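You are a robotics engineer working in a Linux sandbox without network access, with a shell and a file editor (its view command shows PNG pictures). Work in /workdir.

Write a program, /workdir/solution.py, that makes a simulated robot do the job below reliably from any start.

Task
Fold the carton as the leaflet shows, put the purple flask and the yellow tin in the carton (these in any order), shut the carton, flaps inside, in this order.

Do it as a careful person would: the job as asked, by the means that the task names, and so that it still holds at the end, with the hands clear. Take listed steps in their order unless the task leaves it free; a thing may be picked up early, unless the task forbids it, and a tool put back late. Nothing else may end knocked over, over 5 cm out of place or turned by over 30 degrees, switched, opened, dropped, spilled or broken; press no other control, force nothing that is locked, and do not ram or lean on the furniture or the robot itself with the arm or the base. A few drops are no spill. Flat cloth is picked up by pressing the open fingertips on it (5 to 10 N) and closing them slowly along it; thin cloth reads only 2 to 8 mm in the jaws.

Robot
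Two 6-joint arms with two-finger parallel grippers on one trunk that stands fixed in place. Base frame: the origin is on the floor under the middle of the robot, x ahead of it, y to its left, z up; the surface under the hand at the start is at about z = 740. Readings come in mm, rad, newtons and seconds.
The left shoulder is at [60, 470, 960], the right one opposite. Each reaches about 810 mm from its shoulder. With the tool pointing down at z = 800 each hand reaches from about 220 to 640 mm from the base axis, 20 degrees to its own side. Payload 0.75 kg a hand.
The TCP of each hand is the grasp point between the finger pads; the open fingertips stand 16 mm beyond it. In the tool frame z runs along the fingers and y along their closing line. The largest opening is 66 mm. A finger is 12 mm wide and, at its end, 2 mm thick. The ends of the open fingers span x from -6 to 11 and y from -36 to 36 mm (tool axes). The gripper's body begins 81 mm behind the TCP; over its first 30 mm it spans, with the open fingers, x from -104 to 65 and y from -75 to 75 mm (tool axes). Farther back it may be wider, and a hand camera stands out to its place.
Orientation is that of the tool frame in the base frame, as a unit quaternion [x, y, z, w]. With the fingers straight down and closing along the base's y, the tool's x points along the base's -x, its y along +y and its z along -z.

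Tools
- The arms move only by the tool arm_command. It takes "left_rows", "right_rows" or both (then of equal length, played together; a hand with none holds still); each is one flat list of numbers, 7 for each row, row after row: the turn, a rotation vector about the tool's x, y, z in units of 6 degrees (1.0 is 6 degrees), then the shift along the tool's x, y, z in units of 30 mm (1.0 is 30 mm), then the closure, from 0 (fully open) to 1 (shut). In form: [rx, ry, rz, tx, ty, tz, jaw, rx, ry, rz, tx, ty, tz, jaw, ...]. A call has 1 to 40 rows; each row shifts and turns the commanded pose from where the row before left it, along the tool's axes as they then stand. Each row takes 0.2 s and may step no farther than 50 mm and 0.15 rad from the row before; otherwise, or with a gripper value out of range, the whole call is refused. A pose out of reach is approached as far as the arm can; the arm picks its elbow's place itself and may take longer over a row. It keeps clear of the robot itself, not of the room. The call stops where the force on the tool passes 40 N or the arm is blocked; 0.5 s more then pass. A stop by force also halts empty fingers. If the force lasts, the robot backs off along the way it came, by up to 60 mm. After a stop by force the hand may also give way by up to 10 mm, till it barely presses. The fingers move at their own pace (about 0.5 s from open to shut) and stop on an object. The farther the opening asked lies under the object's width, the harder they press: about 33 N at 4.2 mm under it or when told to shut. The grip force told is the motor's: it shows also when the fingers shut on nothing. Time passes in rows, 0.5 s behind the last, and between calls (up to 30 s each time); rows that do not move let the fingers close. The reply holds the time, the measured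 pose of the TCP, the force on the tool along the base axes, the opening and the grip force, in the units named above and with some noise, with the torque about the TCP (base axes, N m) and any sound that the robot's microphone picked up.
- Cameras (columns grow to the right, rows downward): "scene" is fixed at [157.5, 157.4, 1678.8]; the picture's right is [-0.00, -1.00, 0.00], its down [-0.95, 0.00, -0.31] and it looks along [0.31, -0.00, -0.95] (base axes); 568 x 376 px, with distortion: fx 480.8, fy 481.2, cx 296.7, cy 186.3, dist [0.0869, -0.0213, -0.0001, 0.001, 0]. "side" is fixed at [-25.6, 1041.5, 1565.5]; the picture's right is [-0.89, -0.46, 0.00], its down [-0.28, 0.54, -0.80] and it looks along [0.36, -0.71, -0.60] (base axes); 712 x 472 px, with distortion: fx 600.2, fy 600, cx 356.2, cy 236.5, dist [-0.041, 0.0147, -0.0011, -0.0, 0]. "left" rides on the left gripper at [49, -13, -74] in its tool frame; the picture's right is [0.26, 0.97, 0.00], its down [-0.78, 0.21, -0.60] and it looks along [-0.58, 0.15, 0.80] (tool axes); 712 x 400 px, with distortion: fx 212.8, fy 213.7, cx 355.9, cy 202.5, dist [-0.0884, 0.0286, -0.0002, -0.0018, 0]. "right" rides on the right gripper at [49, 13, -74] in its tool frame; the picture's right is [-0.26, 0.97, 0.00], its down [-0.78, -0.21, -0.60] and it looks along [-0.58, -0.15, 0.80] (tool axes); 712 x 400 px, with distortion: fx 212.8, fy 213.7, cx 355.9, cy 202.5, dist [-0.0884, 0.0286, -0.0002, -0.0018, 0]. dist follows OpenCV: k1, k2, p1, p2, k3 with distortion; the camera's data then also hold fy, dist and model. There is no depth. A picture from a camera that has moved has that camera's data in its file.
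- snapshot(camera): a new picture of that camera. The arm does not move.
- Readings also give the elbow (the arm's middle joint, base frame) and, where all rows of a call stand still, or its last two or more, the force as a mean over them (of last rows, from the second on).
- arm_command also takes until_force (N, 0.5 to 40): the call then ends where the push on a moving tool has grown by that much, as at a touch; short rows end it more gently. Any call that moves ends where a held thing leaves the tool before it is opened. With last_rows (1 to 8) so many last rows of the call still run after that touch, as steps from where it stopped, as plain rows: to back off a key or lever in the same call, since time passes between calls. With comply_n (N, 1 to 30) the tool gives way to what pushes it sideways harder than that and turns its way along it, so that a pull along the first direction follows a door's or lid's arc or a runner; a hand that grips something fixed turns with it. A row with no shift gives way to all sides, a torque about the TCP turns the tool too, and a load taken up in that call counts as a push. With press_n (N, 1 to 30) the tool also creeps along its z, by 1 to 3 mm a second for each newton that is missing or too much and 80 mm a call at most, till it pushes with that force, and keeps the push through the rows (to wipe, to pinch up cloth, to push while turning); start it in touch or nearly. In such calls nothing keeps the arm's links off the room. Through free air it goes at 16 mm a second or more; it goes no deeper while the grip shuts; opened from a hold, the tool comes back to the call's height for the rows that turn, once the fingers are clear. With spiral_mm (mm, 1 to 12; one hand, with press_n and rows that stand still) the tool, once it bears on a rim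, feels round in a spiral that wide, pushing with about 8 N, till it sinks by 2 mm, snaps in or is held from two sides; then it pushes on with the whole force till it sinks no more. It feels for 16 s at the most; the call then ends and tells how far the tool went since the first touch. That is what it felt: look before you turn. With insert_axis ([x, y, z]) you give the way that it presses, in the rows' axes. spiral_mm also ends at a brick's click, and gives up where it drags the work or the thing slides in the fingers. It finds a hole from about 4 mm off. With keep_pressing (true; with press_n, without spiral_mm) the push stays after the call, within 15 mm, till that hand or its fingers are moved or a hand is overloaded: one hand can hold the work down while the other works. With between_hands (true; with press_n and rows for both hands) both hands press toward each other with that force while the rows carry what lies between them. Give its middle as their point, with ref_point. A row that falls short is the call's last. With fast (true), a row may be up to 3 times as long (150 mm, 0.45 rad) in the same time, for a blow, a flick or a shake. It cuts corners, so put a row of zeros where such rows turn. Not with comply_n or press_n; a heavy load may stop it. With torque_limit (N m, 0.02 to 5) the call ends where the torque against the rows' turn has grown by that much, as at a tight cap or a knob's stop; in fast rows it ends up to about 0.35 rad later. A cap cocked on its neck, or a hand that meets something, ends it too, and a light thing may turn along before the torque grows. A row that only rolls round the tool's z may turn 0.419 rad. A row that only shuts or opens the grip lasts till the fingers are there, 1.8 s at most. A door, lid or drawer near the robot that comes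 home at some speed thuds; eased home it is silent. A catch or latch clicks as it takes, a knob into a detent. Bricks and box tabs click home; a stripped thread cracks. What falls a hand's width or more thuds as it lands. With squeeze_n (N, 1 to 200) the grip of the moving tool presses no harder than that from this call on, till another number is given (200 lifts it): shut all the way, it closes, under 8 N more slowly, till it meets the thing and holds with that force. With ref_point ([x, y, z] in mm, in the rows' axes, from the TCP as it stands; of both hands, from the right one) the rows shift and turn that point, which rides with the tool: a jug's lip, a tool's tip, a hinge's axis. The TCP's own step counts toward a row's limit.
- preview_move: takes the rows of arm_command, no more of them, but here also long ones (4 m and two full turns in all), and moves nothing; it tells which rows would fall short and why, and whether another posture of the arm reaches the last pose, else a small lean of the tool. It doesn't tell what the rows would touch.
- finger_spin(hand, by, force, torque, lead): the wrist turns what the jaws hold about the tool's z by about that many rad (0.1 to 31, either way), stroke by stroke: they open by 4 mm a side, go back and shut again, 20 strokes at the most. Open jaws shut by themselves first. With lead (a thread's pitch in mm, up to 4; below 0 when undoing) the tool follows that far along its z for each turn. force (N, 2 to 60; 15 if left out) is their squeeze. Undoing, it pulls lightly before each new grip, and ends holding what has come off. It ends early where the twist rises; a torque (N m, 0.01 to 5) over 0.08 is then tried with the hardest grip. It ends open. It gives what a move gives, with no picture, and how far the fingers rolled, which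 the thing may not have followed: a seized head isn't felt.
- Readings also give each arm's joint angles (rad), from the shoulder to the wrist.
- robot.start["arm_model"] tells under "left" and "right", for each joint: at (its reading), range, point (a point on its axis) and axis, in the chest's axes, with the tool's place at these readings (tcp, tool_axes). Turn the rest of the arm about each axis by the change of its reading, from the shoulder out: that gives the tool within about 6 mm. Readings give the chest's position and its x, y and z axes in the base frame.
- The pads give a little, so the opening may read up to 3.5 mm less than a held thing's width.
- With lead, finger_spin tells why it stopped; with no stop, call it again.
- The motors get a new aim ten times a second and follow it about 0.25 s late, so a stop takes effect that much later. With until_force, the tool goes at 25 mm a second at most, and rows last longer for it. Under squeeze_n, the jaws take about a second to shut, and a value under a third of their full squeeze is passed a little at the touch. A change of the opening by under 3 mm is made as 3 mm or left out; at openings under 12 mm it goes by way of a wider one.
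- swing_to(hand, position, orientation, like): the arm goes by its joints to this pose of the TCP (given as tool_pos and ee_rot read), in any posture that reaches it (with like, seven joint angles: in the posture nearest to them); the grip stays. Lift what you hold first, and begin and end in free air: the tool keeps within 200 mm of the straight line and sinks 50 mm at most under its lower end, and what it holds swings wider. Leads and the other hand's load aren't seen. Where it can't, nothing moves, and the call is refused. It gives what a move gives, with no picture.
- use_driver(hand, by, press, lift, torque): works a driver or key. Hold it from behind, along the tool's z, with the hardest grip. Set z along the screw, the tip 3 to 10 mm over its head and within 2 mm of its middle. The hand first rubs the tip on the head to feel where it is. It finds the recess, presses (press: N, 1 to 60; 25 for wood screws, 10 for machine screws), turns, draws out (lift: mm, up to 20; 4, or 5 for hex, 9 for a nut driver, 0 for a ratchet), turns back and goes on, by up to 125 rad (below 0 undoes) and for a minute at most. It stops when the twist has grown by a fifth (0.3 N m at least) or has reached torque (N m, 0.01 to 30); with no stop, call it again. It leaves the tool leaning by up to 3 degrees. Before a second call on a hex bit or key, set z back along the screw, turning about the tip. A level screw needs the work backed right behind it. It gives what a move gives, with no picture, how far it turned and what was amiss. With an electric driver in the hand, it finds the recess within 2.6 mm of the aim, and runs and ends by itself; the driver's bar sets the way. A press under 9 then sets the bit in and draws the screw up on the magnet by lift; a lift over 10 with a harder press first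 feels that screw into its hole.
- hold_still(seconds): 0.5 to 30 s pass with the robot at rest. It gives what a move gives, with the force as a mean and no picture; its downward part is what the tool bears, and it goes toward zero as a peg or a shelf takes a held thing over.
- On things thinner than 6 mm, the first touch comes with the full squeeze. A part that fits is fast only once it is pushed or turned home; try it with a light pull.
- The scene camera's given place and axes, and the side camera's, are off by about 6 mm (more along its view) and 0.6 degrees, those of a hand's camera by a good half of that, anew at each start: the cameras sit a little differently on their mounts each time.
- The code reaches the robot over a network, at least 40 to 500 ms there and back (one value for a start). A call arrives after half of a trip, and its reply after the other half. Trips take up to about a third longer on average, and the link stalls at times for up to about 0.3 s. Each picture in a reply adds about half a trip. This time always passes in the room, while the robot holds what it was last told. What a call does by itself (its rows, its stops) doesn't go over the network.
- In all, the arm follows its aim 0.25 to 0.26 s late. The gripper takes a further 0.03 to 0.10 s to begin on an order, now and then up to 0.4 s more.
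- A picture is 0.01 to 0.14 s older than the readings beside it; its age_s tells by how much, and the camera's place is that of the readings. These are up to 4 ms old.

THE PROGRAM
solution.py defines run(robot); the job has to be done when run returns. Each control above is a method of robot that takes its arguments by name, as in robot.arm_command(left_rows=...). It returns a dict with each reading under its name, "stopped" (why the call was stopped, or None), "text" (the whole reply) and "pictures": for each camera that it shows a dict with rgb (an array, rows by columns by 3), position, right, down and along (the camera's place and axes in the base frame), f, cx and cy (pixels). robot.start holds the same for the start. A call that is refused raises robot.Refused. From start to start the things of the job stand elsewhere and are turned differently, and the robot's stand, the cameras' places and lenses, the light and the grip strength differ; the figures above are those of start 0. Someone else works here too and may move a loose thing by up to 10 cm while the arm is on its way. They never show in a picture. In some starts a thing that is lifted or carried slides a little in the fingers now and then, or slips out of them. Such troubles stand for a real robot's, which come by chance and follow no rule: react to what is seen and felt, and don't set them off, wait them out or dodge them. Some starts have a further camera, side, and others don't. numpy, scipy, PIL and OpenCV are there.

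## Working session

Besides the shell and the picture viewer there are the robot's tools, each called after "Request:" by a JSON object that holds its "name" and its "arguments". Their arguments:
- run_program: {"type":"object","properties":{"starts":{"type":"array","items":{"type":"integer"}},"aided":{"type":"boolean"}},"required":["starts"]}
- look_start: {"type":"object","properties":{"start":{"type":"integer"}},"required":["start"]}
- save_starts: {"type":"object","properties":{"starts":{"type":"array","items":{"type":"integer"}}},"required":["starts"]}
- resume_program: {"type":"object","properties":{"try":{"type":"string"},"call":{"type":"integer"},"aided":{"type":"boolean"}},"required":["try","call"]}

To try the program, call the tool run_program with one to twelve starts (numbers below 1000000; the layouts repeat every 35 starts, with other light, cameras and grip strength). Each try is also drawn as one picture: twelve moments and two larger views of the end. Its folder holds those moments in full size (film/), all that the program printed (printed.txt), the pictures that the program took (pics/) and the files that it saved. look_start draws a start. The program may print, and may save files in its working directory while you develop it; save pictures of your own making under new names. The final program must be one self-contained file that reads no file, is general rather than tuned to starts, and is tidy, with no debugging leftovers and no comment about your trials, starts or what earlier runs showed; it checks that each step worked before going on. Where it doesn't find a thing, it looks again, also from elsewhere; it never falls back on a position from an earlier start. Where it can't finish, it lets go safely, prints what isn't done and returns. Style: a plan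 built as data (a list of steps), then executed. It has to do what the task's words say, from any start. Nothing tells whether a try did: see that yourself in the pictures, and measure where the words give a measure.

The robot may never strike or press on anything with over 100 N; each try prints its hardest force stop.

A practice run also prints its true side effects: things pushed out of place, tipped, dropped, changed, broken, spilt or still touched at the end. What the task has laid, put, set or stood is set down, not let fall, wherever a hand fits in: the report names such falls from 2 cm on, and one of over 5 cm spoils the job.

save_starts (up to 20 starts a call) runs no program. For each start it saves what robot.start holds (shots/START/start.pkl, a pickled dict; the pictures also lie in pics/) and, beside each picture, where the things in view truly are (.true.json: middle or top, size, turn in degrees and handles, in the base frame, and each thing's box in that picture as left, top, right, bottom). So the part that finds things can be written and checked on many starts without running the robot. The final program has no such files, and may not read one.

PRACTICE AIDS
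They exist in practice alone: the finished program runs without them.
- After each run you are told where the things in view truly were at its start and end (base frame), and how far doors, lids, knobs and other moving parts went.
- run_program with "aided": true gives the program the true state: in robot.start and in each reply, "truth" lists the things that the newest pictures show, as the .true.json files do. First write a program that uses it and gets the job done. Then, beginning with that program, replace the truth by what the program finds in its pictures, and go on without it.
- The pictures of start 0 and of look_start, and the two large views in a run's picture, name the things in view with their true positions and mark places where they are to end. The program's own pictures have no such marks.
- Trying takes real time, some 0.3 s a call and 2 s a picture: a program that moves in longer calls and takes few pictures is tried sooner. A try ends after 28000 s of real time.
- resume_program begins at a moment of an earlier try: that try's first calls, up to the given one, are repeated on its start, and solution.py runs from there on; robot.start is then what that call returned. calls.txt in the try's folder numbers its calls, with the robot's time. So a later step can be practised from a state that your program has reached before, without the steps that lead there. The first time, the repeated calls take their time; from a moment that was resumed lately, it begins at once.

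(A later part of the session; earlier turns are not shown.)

View /workdir/tmp/s.png

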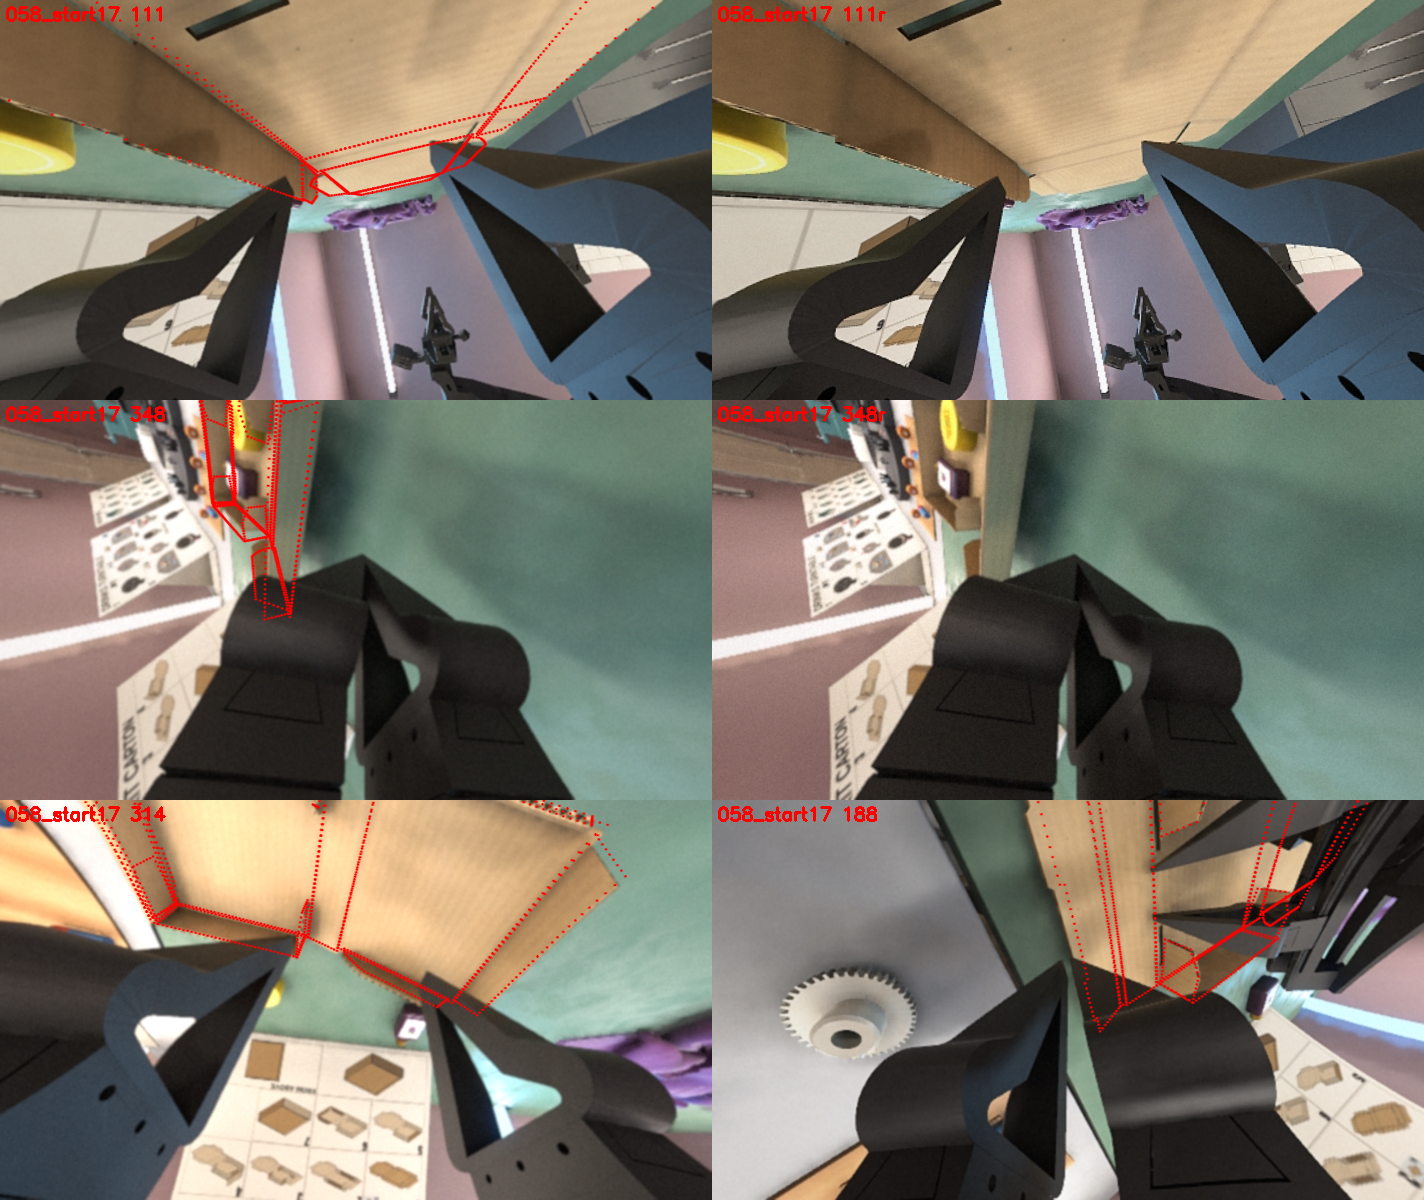

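```bash
cd /workdir && wc -l src/* dev/*.py && cat src/1_base.py src/2_things.py
```

```text
    84 src/1_base.py
    93 src/2_things.py
   219 src/3_vision.py
   231 src/4_arm.py
   136 src/5_eyes.py
   222 src/6_hands.py
   513 src/7_job.py
    55 src/8_plan.py
    30 dev/cam.py
    14 dev/fing.py
   101 dev/fit0.py
    35 dev/fit1.py
     6 dev/hist.py
    56 dev/kin.py
   120 dev/kit.py
    22 dev/lay.py
    35 dev/lib.py
    21 dev/looks.py
    73 dev/mock.py
    40 dev/model.py
    17 dev/off.py
    14 dev/pert.py
    25 dev/sheet.py
     6 dev/sub.py
    15 dev/v.py
  2183 total
"""Folds a mailer carton, puts the purple flask and the yellow tin in it and shuts it.

Lengths are in mm, forces in N and angles in degrees, but for the joints' (rad). In the carton's own frame the
origin lies under the middle of its floor, Y points to the lid and X across, away from the robot.
"""
import copy
import math
import re
from collections import namedtuple

import cv2
import numpy as np
from scipy.optimize import least_squares
from scipy.spatial.transform import Rotation as Rot

X, Y, Z = np.eye(3)
TABLE = 740.0


class Trouble(Exception):
    """A step did not go as it should."""


def expect(condition, complaint):
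    if not condition:
        raise Trouble(complaint)


# ---------------------------------------------------------------- geometry

def sin(angle):
    return np.sin(np.radians(angle))


def cos(angle):
    return np.cos(np.radians(angle))


def unit(v):
    return np.asarray(v, float) / np.linalg.norm(v)


def spun(vector):
    return cv2.Rodrigues(np.asarray(vector, float))[0]


def rot(axis, angle):
    return spun(unit(axis) * math.radians(angle))


def rotvec(R):
    return Rot.from_matrix(R).as_rotvec()


def squared_up(R):
    u, _, vt = np.linalg.svd(R)
    return u @ vt


def wrapped(angle):
    return (angle + 180) % 360 - 180


class Frame:
    """A place and heading on the table; called with points of its own, it gives them in the base frame."""

    def __init__(self, x, y, yaw=0.0):
        self.x, self.y, self.yaw = x, y, wrapped(yaw)
        self.origin, self.R = np.array([x, y, TABLE]), rot(Z, yaw)

    def __call__(self, *P):
        return self.origin + np.array(P[0] if len(P) == 1 else P, float) @ self.R.T

    def local(self, P):
        return (P - self.origin) @ self.R

    def moved(self, dx, dy, dyaw=0.0):
        return Frame(self.x + dx, self.y + dy, self.yaw + dyaw)

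    def toward(self, other, share):
        return self.moved(*share * np.array([other.x - self.x, other.y - self.y, wrapped(other.yaw - self.yaw)]))

    def off(self, other):
        return math.hypot(other.x - self.x, other.y - self.y), abs(wrapped(other.yaw - self.yaw))


# ---------------------------------------------------------------- the things' shapes

THICK = 2.8
HALF = THICK / 2

# An upright prism, hinged on its parent at a crease through point, from which it extends along way.
Part = namedtuple('Part', 'outline parent point way low high', defaults=(None, None, None, 0.0, THICK))


def mirrored(*half):
    return list(half) + [(-x, y) for x, y in reversed(half)]


def blank():
    parts = {
        'base': Part(mirrored((81.5, -74), (81.5, 74))),
        'front': Part(mirrored((81.5, -112), (81.5, -74)), 'base', -74 * Y, -Y),
        'top': Part(mirrored((79, -119), (79, -112)), 'front', -112 * Y, -Y),
        'inner': Part(mirrored((28, -154), (29, -157.5), (61, -157.5), (62, -154), (76, -154), (78.5, -119)),
                      'top', -119 * Y, -Y),
        'back': Part(mirrored((81.5, 74), (81.5, 112)), 'base', 74 * Y, Y),
        'lid': Part(mirrored((77, 112), (77, 250)), 'back', 112 * Y, Y),
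        'flap': Part(mirrored((73, 250), (61, 280)), 'lid', 250 * Y, Y),
    }
    for s, where in ((1, 'far'), (-1, 'near')):
        def flipped(*points):
            return [(s * x, y) for x, y in points]
        side = where + ' side'
        parts[side] = Part(flipped((81.5, -71), (119.5, -71), (119.5, 71), (81.5, 71)), 'base', 81.5 * s * X, s * X)
        parts[where + ' front ear'] = Part(
            flipped((84.5, -118.5), (107.5, -118.5), (118, -99), (118, -71), (84.5, -71)), side, -71 * Y, -Y)
        parts[where + ' back ear'] = Part(
            flipped((84.5, 117), (107.5, 117), (118, 98), (118, 71), (84.5, 71)), side, 71 * Y, Y)
        parts[where + ' wing'] = Part(
            flipped((77, 119), (85, 122.5), (92, 129), (99, 139), (106.5, 153), (106.5, 231), (77, 244)),
            'lid', 77 * s * X, s * X)
    return parts


FLASK = {'body': Part(mirrored((18, -31), (21, -28), (21, 27), (17, 31)), high=26),
         'cap': Part(mirrored((9, 31), (9, 56)), low=6, high=20)}
TIN = {'body': Part([(26.5 * cos(a), 26.5 * sin(a)) for a in range(0, 360, 15)], high=26)}


class Thing:
    """Hinged prisms with a place on the table, their outlines kept as close-set points."""

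    def __init__(self, name, parts):
        self.name, self.parts = name, parts
        self.frame, self.angles = None, dict.fromkeys(parts, 0.0)
        rows = []
        for k, part in enumerate(parts.values()):
            corners = np.array(part.outline, float)
            for a, b in zip(corners, np.roll(corners, -1, 0)):
                n = max(1, round(np.linalg.norm(b - a) / 4))
                rows += [(k, i > 0 or n == 1, *a + (b - a) * i / n, *unit(b - a), part.low, part.high) for i in range(n)]
        rows = np.array(rows)
        self.owner, self.plain = rows[:, 0].astype(int), rows[:, 1] > 0
        self.flat = np.array([rows[:, [2, 3, 6]], rows[:, [2, 3, 7]], np.c_[rows[:, 2:4] + rows[:, 4:6], rows[:, 6]]])

    def borne_by(self, *names):
        """Tells for each point whether it moves with one of these hinges."""
        names = set(names)
        for name, part in self.parts.items():
            if part.parent in names:
                names.add(name)
        return np.array([name in names for name in self.parts])[self.owner]

    def shape(self, angles=None):
        """The points of the lower faces, of the upper faces and a step along the outline, in the thing's frame."""
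        angles, placed = {**self.angles, **(angles or {})}, {}
        for name, part in self.parts.items():
            R, t = placed.get(part.parent, (np.eye(3), np.zeros(3)))
            if part.parent:
                T = spun(math.radians(angles[name]) * np.array([part.way[1], -part.way[0], 0]))
                pivot = part.point + HALF * Z
                R, t = R @ T, t + R @ (pivot - T @ pivot)
            placed[name] = R, t
        R, t = (np.array(v)[self.owner] for v in zip(*placed.values()))
        return np.einsum('nij,knj->kni', R, self.flat) + t

    def draw(self, uv, size, chosen=None):
        """The mask of the parts whose lower and upper outlines lie at these pixels."""
        mask = np.zeros(size, np.uint8)
        for k, part in enumerate(self.parts.values()):
            own = self.owner == k
            if chosen is None or chosen[own][0]:
                for s in np.linspace(0, 1, 2 + int((part.high - part.low) / 6)):
                    outline = np.clip(uv[0, own] * (1 - s) + uv[1, own] * s, -3000, 3000)
                    cv2.fillPoly(mask, [np.round(outline * 8).astype(np.int32)], 1, shift=3)
        return mask
```

```bash
cd /workdir && cat src/3_vision.py src/4_arm.py
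```

```text
# ---------------------------------------------------------------- pictures

class Map:
    """A grid over the table; rows run along the base's x, columns along its y."""

    def __init__(self, x, y, pitch):
        self.corner, self.pitch = np.array([x[0], y[0]]), pitch
        self.x, self.y = np.meshgrid(np.arange(*x, pitch), np.arange(*y, pitch), indexing='ij')
        self.size = self.x.shape

    def points(self, height=0.0):
        return np.stack([self.x, self.y, np.full(self.size, TABLE + height)], -1)

    def cells(self, P):
        return ((P[..., :2] - self.corner) / self.pitch)[..., ::-1]

    def cover(self, areas, frame):
        """The cells within any of these rectangles of a frame."""
        x, y, _ = np.moveaxis(frame.local(self.points()), 2, 0)
        return np.any([(x0 <= x) & (x <= x1) & (y0 <= y) & (y <= y1) for x0, x1, y0, y1 in areas], 0)

    def clearance(self, taken):
        """How far each cell is from the taken ones; below zero within them."""
        outside, inside = (cv2.distanceTransform(mask.astype(np.uint8), cv2.DIST_L2, 5) for mask in (~taken, taken))
        return (outside - inside) * self.pitch


def sample(image, uv):
    uv = np.asarray(uv, np.float32)
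    shape, uv = uv.shape[:-1], uv.reshape(-1, uv.shape[-2], 2)
    values = cv2.remap(image.astype(np.float32, copy=False), uv[..., 0], uv[..., 1], cv2.INTER_LINEAR)
    return values.reshape(shape + image.shape[2:])


def grown(mask, cells):
    return cv2.dilate(mask.astype(np.uint8), cv2.getStructuringElement(cv2.MORPH_ELLIPSE, (2 * cells + 1,) * 2))


class View:
    """A picture with its camera (R's rows: right, down, along) and its colours, judged against the table's."""

    def __init__(self, picture, pose=None, fingers=()):
        self.p, self.R = pose or self.given(picture)
        self.focus = np.array([picture['f'], picture.get('fy', picture['f'])])
        self.middle = np.array([picture['cx'], picture['cy']])
        self.dist = np.array(picture.get('dist', np.zeros(5)), float)
        self.rgb = cv2.GaussianBlur(np.asarray(picture['rgb'], np.float32), (0, 0), .7) + 3
        self.size = self.rgb.shape[:2]
        logs = np.log(self.rgb)
        tones = np.dstack([logs[..., 0] - logs[..., 1], logs[..., 2] - logs[..., 1], logs[..., 1]])
        red, blue, light = np.moveaxis(tones - self.table_tone(tones), 2, 0)
        hidden = np.zeros(self.size, np.uint8)
        for finger in fingers:
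            cv2.fillConvexPoly(hidden, cv2.convexHull(self.project(finger).astype(np.int32)), 1)
        light = self.light = np.where((grown(hidden, 12) > 0) & (light < -.35), -9, light)
        self.table = (red < .12) & (blue > -.3) & (blue < .3 + .2 * light) & (light > -1.2) & (self.rgb[..., 0] < 238)
        self.card = (red > .16) & (blue < -.03) & (blue > -.3 - red) & (light > -1.2)
        self.yellow = ~self.table & (blue < -.03 - red) & ((red < .45) | (blue < -1)) & (light > -1.2)
        self.purple = (red + blue > .42) & (blue > .03) & (blue < red + .05) & (abs(light + 3) < 2.8)
        self.pale = ~self.table & ~self.card & (light > -.3)

    @staticmethod
    def given(picture):
        axes = np.array([picture['right'], picture['down'], picture['along']], float)
        return np.array(picture['position'], float), squared_up(axes)

    def table_tone(self, tones):
        """The table and the card make two peaks in redness, a known way apart."""
        seen = sample(tones, self.project(Map((230, 570), (-130, 340), 4).points())).reshape(-1, 3)
        seen = seen[seen[:, 2] > 4.3]
        trial = np.arange(-.3, .04, .01)
        near = [np.exp(-((seen[:, :1] - trial - lead) / .04) ** 2).sum(0) for lead in (0, .32)]
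        best = trial[np.argmax(np.sqrt(near[0]) + .6 * np.sqrt(near[1]))]
        table = seen[abs(seen[:, 0] - best) < .05]
        return np.median(table, 0) if len(table) > 30 else np.array([best if len(seen) > 30 else -.15, -.16, 5])

    def project(self, P, twist=None):
        p, R = (self.p, self.R) if twist is None else self.twisted(twist)
        c = (P - p) @ R.T
        xy = c[..., :2] / np.maximum(c[..., 2:], np.linalg.norm(c[..., :2], axis=-1, keepdims=True) / 3 + 1e-6)
        x, y = xy[..., 0], xy[..., 1]
        k1, k2, p1, p2, k3 = self.dist
        r2 = x * x + y * y
        s = np.minimum(r2, 4.5)
        gain = 1 + s * (k1 + s * (k2 + s * k3))
        return self.middle + self.focus * np.stack([x * gain + 2 * p1 * x * y + p2 * (r2 + 2 * x * x),
                                                    y * gain + 2 * p2 * x * y + p1 * (r2 + 2 * y * y)], -1)

    def twisted(self, twist):
        return self.p + twist[:3], self.R @ spun(twist[3:]).T

    def placed(self, p, R):
        view = copy.copy(self)
        view.p, view.R = p, R
        return view

    def matter(self, thing):
        """How much each pixel speaks for being part of the thing, from -1 to 1."""
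        if thing.name == 'carton':
            return self.card.astype(np.float32) - self.table
        if thing.name == 'yellow tin':
            votes = np.select([self.yellow, self.table | self.purple, self.card, self.pale], [1, -1, -.6, .6], -.2)
        else:
            votes = np.select([self.purple, self.table, self.yellow, self.card, self.pale], [1, -1, 0, -.6, .7], .1)
        return votes.astype(np.float32)


def search(view, thing, guess, span, turns):
    """The frame within span of the guess whose silhouette best covers the thing's colours, and how well (to 1)."""
    shape = thing.shape()[:2]
    radius = np.linalg.norm(shape[..., :2], axis=-1).max() + 20
    pitch, level = max(1.5, radius / 80), shape[..., 2].mean()
    wide = Map((guess.x - radius - span, guess.x + radius + span), (guess.y - radius - span, guess.y + radius + span), pitch)
    own = Map((guess.x - radius, guess.x + radius), (guess.y - radius, guess.y + radius), pitch)
    matter = sample(view.matter(thing), view.project(wide.points(level)))
    found = []
    for turn in turns:
        rays = guess.moved(0, 0, turn)(shape) - view.p
        mask = thing.draw(own.cells(view.p + rays * (TABLE + level - view.p[2]) / np.minimum(rays[..., 2:], -5)), own.size)
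        rim = grown(mask, 7) - grown(mask, 1)
        stencil = (.6 * mask / max(mask.sum(), 1) - .4 * rim / max(rim.sum(), 1)).astype(np.float32)
        _, score, _, (column, row) = cv2.minMaxLoc(cv2.matchTemplate(matter, stencil, cv2.TM_CCORR))
        found.append((score, guess.moved(row * pitch - span, column * pitch - span, turn)))
    score, frame = max(found, key=lambda pair: pair[0])
    return frame, score


Fit = namedtuple('Fit', 'frame angles twist shift covariance agreed denied')


def fit(view, thing, frame, camera_doubt, frame_doubt, angle_doubts={}, ignored=(), steps=(2, 1, 1, .5)):
    """Draws the thing's silhouette onto its border with the table, by moving camera, thing and hinges.

    Each may move as far as its doubt: a matrix that makes the camera's twist, the others' standard deviations.
    """
    hinges, angles, n = list(angle_doubts), thing.angles, 6
    used = thing.plain & ~thing.borne_by(*ignored)
    matter = view.matter(thing)
    inside = matter > 0 if thing.name == 'carton' else ~view.table
    layers = np.dstack([inside, view.table, view.rgb]).astype(np.float32)

    def state(x):
        bent = {h: angles[h] + angle_doubts[h] * v for h, v in zip(hinges, x[n + 3:])}
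        return frame.moved(*x[n:n + 3] * frame_doubt), {**angles, **bent}, camera_doubt @ x[:n]

    def pixels(x):
        place, bent, twist = state(x)
        return view.project(place(thing.shape(bent)), twist)

    x = np.zeros(n + 3 + len(hinges))
    for step in steps:
        uv = pixels(x)
        face, index, normal = silhouette(view, thing, uv, used)
        if len(index) < 8:
            return Fit(frame, angles, np.zeros(6), np.zeros(6), np.eye(6), 0, 0)
        at = uv[face, index]
        miss, found = border(layers, at, normal, step)
        slopes = np.array([((pixels(x + .01 * d)[face, index] - at) * normal).sum(1) / .01 for d in np.eye(len(x))]).T
        change, noise = np.zeros(len(x)), max(1.5 * step, .7)
        for scale in (6, 3, 1.5, 1, 1):
            weight = found / (1 + ((slopes @ change - miss) / noise / scale) ** 2) / (2 * noise) ** 2
            information = slopes.T * weight @ slopes + np.eye(len(x))
            change = np.linalg.solve(information, slopes.T @ (weight * miss) - x)
        x += change
    agreed = found & (abs(slopes @ change - miss) < 1.5)
    within, beyond = (sample(np.dstack([matter, view.light]), at + d * normal) for d in (-5, 5))
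    denied = (within[:, 0] < -.5) | (beyond[:, 0] > .5) & (abs(within[:, 1] - beyond[:, 1]) < .15)
    return Fit(*state(x), x[:6], np.linalg.inv(information)[:6, :6], agreed.sum(), (denied & ~agreed).sum())


def silhouette(view, thing, uv, used):
    """The outline points that border on the background: their face, their number and the way out of the thing."""
    along = uv[2] - uv[0]
    across = along[:, ::-1] * [1, -1] / (np.linalg.norm(along, axis=1, keepdims=True) + 1e-9)
    index, normal = np.tile(np.arange(len(across)), 2), np.r_[across, -across]
    face = (((uv[1] - uv[0])[index] * normal).sum(1) > 0).astype(int)
    at, mask = uv[face, index], thing.draw(uv, view.size)
    keep = used[index] & (at > 3).all(1) & (at < np.array(view.size[::-1]) - 4).all(1)
    keep &= sample(mask, at + 2.5 * normal) + sample(mask, at + 5 * normal) < .1
    return face[keep], index[keep], normal[keep]


def border(layers, at, normal, step, count=11):
    """How far along each normal the thing's colour gives way to the table's, and whether it does."""
    lag = max(1, round(2 / step))
    k = np.arange(-count - lag - 1, count + lag + 2)
    profile = sample(layers, at[:, None] + normal[:, None] * (k * step)[:, None])
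    inside, table, rgb = profile[..., 0], profile[..., 1], profile[..., 2:]

    def shifted(values, by):
        return values[:, lag + 1 + by:lag + 2 + by + 2 * count]
    gate = (shifted(inside, -lag) + shifted(inside, -lag - 1) > 1.2) & (shifted(table, lag) + shifted(table, lag + 1) > 1.2)
    rise = np.linalg.norm(shifted(rgb, 1) - shifted(rgb, -1), axis=2)
    turning = .3 + np.maximum(shifted(table, lag // 2 + 1) - shifted(table, -(lag // 2) - 1), 0)
    score = gate * rise * turning * np.exp(-.5 * np.linspace(-1, 1, 2 * count + 1) ** 2)
    best, rows = np.clip(score.argmax(1), 1, 2 * count - 1), np.arange(len(at))
    a, b, c = (rise[rows, best + d] for d in (-1, 0, 1))
    fine = np.clip(.5 * (a - c) / np.minimum(a - 2 * b + c, -1e-6), -1, 1)
    return (best - count + fine) * step, score[rows, best] > 0


def best_angle(view, thing, name, angles):
    """That angle of a hinge at which the parts on it best cover the card's colour and follow the picture's edges."""
    moving, matter = thing.borne_by(name), view.matter(thing)
    own = thing.plain & (thing.owner == list(thing.parts).index(name))
    others = thing.draw(view.project(thing.frame(thing.shape()[:2])), view.size, ~moving)
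    light = np.where(view.light > -9, view.light, np.nan).astype(np.float32)
    scores = []
    for angle in angles:
        uv = view.project(thing.frame(thing.shape({name: angle})))
        covered = (thing.draw(uv, view.size, moving) > others) * matter
        along = uv[2, own] - uv[0, own]
        length = np.linalg.norm(along, axis=1, keepdims=True) + 1e-9
        across = along[:, ::-1] * [1, -1] / length
        rise = [np.nan_to_num(abs(sample(light, at + 1.2 * across) - sample(light, at - 1.2 * across))) for at in uv[:2, own]]
        scores.append(covered.sum() / length.mean() ** 2 / 16 + np.tanh(np.array(rise) / .08).sum() / 2)
    return float(angles[np.argmax(scores)])


# ---------------------------------------------------------------- the arms

HANDS = ('left', 'right')
JOINTS = [0, 1, 3, 4, 5, 6]
OPENING = 66.0
TIP = np.array([2.5, 0, 16])
FINGER = np.array([(x, y, z) for z, xs, ys in ((16, (-3, 8), (0, 2)), (-50, (-15, 22), (-3, 38)), (-75, (-25, 22), (-5, 45)))
                   for x in xs for y in ys], float)

# Per joint: stiffness (N m/rad), sag under the arm's weight (rad/N m), the friction's dead band (rad, and rad/N m),
# the give that the readings miss (rad/N m) and the load's share in turning the friction round.
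STIFF = np.array([150, 265, 240, 55, 90, 15.])
SAG = np.array([0, 2.4, 1.5, 5, 2, 0]) / 1000
BAND = np.array([3, 8, 4, 3, 4.6, 3.8]) / 1000
BAND_LOAD = np.array([0, 1.2, 1, 0, 0, 0]) / 1000
FLEX = np.radians([0, -.025, .06, .1, .05, 0])
GIVE = np.array([1, 1, 1.5, 2, 2, 2]) / 1000


def attitude(toward, tilt, camera):
    """The tool leans by tilt from straight down, its fingers toward one way, its camera on another side."""
    z = unit(toward) * sin(tilt) - Z * cos(tilt)
    x = unit(camera - z * np.dot(camera, z))
    return np.column_stack([x, np.cross(z, x), z])


def fingertip(R, way, gap=OPENING):
    """The inner edge of the end of that finger which lies toward way, in the tool's frame."""
    return TIP + np.sign(R[:, 1] @ way) * gap / 2 * Y


class Chain:
    """An arm's kinematics."""

    def __init__(self, model, chest):
        self.at = np.array(model['at'])[JOINTS]
        self.range = np.array(model['range'])[JOINTS]
        self.point = np.array(model['point'])[JOINTS] + chest
        self.axis = np.array([unit(model['axis'][j]) for j in JOINTS])
        self.tcp = np.array(model['tcp']) + chest
        self.R = squared_up(np.array(model['tool_axes']).T)

    def forward(self, q):
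        """The tool's place and axes, its Jacobian and a point of each joint."""
        R, t, points, axes = np.eye(3), np.zeros(3), np.empty((6, 3)), np.empty((6, 3))
        for j in range(6):
            points[j], axes[j] = R @ self.point[j] + t, R @ self.axis[j]
            R = R @ spun(self.axis[j] * (q[j] - self.at[j]))
            t = points[j] - R @ self.point[j]
        p = R @ self.tcp + t
        return p, R @ self.R, np.vstack([np.cross(axes, p - points).T, axes.T]), points

    def inverse(self, p, R, q):
        scale = np.array([1, 1, 1, 200, 200, 200.])
        for _ in range(60):
            p1, R1, J, _ = self.forward(q)
            miss = np.r_[p - p1, cv2.Rodrigues(R @ R1.T)[0].ravel()] * scale
            if np.linalg.norm(miss) < .02:
                break
            J = J * scale[:, None]
            step = np.linalg.solve(J.T @ J + 20 * np.eye(6), J.T @ miss)
            q = np.clip(q + step / max(1, np.abs(step).max() / .3), *self.range.T)
        return q, np.linalg.norm(miss)

    def weight(self, q):
        """The torques (N m) that the arm's own weight puts on its joints."""
        _, R, J, points = self.forward(q)
        shoulder, elbow, wrist = points[[1, 2, 4]]
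        places = np.array([shoulder, shoulder + .74 * (elbow - shoulder), elbow + .35 * (wrist - elbow),
                           elbow + .84 * (wrist - elbow), wrist + R[:, 2] * 47, wrist + R[:, 2] * 95 - R[:, 0] * 12])
        masses = np.array([0, .8, .79, .32, .41, .75])[:, None]
        moment = np.cumsum((masses * places)[::-1], 0)[::-1] - np.cumsum(masses[::-1], 0)[::-1] * points
        return -9.81e-3 * (J[3] * moment[:, 1] - J[4] * moment[:, 0])


class Arm:
    """Turns wishes for a point of the tool (place, force) into rows, allowing for sag, friction and give."""

    def __init__(self, name, start):
        self.name, self.side = name, 1 if name == 'left' else -1
        self.chain = Chain(start['arm_model'][name], np.array(start['chest position']))
        self.calibrated, self.offset, self.way, self.wrench, self.load = np.zeros((5, 6))
        self.tip, self.gap, self.clench, self.rows = TIP, OPENING, OPENING, []
        (p, R), (eye, axes) = self.read(start), View.given(start['pictures'][name])
        self.given_mount = self.mount = R.T @ (eye - p), axes @ R
        self.aim, self.sent = self.q, (p, R, 0)

    def read(self, reply):
        p, R = np.array(reply[self.name + '_tool_pos']), Rot.from_quat(reply[self.name + '_ee_rot']).as_matrix()
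        self.q = self.chain.inverse(p, R, np.array(reply[self.name + '_joint angles'])[JOINTS])[0]
        self.opening = reply[self.name + '_opening']
        return p, R

    def pose(self, q):
        return self.chain.forward(q + self.offset + FLEX * self.chain.weight(q))[:3]

    def wish(self):
        p, R, _ = self.pose(self.aim)
        return p + R @ self.tip

    def stretch(self, P, R):
        """How far from its shoulder, seen from above, the wrist is when the fingertips are at P."""
        return np.linalg.norm((P - 216 * R[:, 2] - self.chain.point[1])[..., :2], axis=-1)

    def solve(self, p, R, q):
        q, miss = self.chain.inverse(p, R, q + self.offset)
        q = q - self.offset
        return q - FLEX * self.chain.weight(q), miss

    def posture(self, p, R):
        way = p - 200 * R[:, 2] - self.chain.point[1]
        waist = -self.side * math.atan2(way[1], way[0])
        found = [self.solve(p, R, np.array([waist, .5, 1.5, a, .9, b])) for a in (-.8, .8) for b in (-1.5, 1.5)]
        return min([q for q, miss in found if miss < 1 and q[4] > 0], key=lambda q: abs(q[3]) + .3 * abs(q[5]), default=None)

    def jaw(self):
        return np.clip(1 - min(self.gap, self.clench) / OPENING, 0, 1)

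    def row(self, q, gap, wrench):
        _, R, J, _ = self.chain.forward(q)
        g = self.chain.weight(q)
        load = J.T @ np.r_[wrench[:3] / 1000, wrench[3:] + np.cross(R @ self.tip, wrench[:3]) / 1000]
        self.way = np.clip(self.way + (q - self.aim + GIVE * (load - self.load)) / .0007, -1, 1)
        self.aim, self.gap, self.wrench, self.load = q, gap, wrench, load
        p1, R1 = self.chain.forward(q - SAG * g + (BAND + BAND_LOAD * np.abs(g)) * self.way + load / STIFF)[:2]
        p0, R0, _ = self.rows[-1] if self.rows else self.sent
        spin = rotvec(R0.T @ R1)
        n = int(max(np.linalg.norm(spin) / .145, np.linalg.norm(p1 - p0) / 48)) + 1
        self.rows += [(p0 + (p1 - p0) * s, R0 @ spun(spin * s), self.jaw()) for s in np.arange(1, n + 1) / n]

    def to(self, P=None, R=None, tip=None, gap=None, force=None, twist=0.0, step=20, rows=1):
        """Queues a straight move of the tool's point tip to P, the force on the work changing evenly."""
        p0, R0, _ = self.pose(self.aim)
        tip0, gap0, wrench0 = self.tip, self.gap, self.wrench
        gap = gap0 if gap is None else gap
        if tip is None:
            tip = tip0 * [1, (gap + 1e-6) / (gap0 + 1e-6), 1]
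        else:
            tip0 = np.array(tip, float) * [1, (gap0 + 1e-6) / (gap + 1e-6), 1]
        P0 = p0 + R0 @ tip0
        P, R = P0 if P is None else P, R0 if R is None else R
        wrench = wrench0 if force is None else np.r_[force, 0, 0, twist]
        spin = rotvec(R0.T @ R)
        n = math.ceil(max(rows, np.linalg.norm(P - P0) / step, np.linalg.norm(spin) / .08,
                          np.linalg.norm(wrench - wrench0) / 4) - 1e-6)
        for s in np.arange(1, n + 1) / n:
            Rk, self.tip = R0 @ spun(spin * s), tip0 + (tip - tip0) * s
            q, miss = self.solve(P0 + (P - P0) * s - Rk @ self.tip, Rk, self.aim)
            expect(miss < 1, f'the {self.name} hand cannot reach {P.round()}')
            self.row(q, gap0 + (gap - gap0) * s, wrench0 + (wrench - wrench0) * s)

    def swing(self, P, R, tip=TIP, gap=OPENING):
        """Queues a move through free air along which the joints turn evenly."""
        self.tip = np.array(tip, float)
        q0, q1 = self.aim, self.posture(P - R @ self.tip, R)
        expect(q1 is not None, f'the {self.name} hand cannot reach {P.round()}')
        n = math.ceil(max(1, np.abs((q1 - q0) / [.07, .07, .08, .12, .12, .12]).max()))
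        for s in np.arange(1, n + 1) / n:
            self.row(q0 + (q1 - q0) * s, gap, np.zeros(6))

    def wait(self, rows):
        self.rows += [(*(self.rows[-1] if self.rows else self.sent)[:2], self.jaw())] * rows

    def encode(self, rows):
        flat = []
        for p, R, jaw in rows:
            p0, R0, _ = self.sent
            flat += [*np.degrees(rotvec(R0.T @ R)) / 6, *R0.T @ (p - p0) / 30, jaw]
            self.sent = p, R, jaw
        return [float(v) for v in flat]


class Rig:
    """Both arms and the link to the robot."""

    def __init__(self, robot):
        self.robot, self.clicks = robot, 0
        self.arms = [Arm(name, robot.start) for name in HANDS]

    def read(self, reply):
        self.clicks += len(re.findall(r'\bclick\b', reply['text']))
        for arm in self.arms:
            arm.read(reply)

    def command(self, arm, p, R):
        """Makes this the pose that the arm's next rows count from."""
        arm.sent = p, R, arm.jaw()
        self.read(self.robot.swing_to(hand=arm.name, position=p.tolist(), orientation=Rot.from_matrix(R).as_quat().tolist(),
                                      like=np.insert(arm.q, 2, 0).tolist()))

    def anchor(self):
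        """Drops what is queued and starts afresh from where the hands are."""
        for arm in self.arms:
            arm.aim, arm.rows = arm.q, []
            arm.way, arm.wrench, arm.load = np.zeros((3, 6))
            self.command(arm, *arm.chain.forward(arm.q - SAG * arm.chain.weight(arm.q))[:2])

    def align(self):
        n = max(len(arm.rows) for arm in self.arms)
        for arm in self.arms:
            arm.wait(n - len(arm.rows))
        return n

    def play(self, carrying=False, **options):
        """Sends the queued rows. Card that gives way in the jaws stops a call; the rest is then sent again."""
        moving = [arm for arm in self.arms if arm.rows]
        n, first, rows = self.align(), 0, {}
        for arm in self.arms:
            rows[arm], arm.rows = arm.rows, []
        while first < n:
            reply = self.robot.arm_command(
                **{arm.name + '_rows': arm.encode(rows[arm][first:first + 40]) for arm in moving}, **options)
            self.read(reply)
            if 'left the tool' in (reply['stopped'] or '') and not carrying:
                first += max(int(re.search(r'row (\d+)', reply['text'])[1]) - 1, 1)
                for arm in self.arms:
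                    self.command(arm, *rows[arm][first - 1][:2])
            else:
                expect(not reply['stopped'], f"a move was cut short: {reply['stopped']}")
                expect('out of reach' not in reply['text'], 'a move went out of reach')
                first += 40

    def pause(self, seconds):
        self.play()
        self.read(self.robot.hold_still(seconds=seconds))

    def picture(self, camera):
        self.play()
        return self.robot.snapshot(camera=camera)['pictures'][camera]
```

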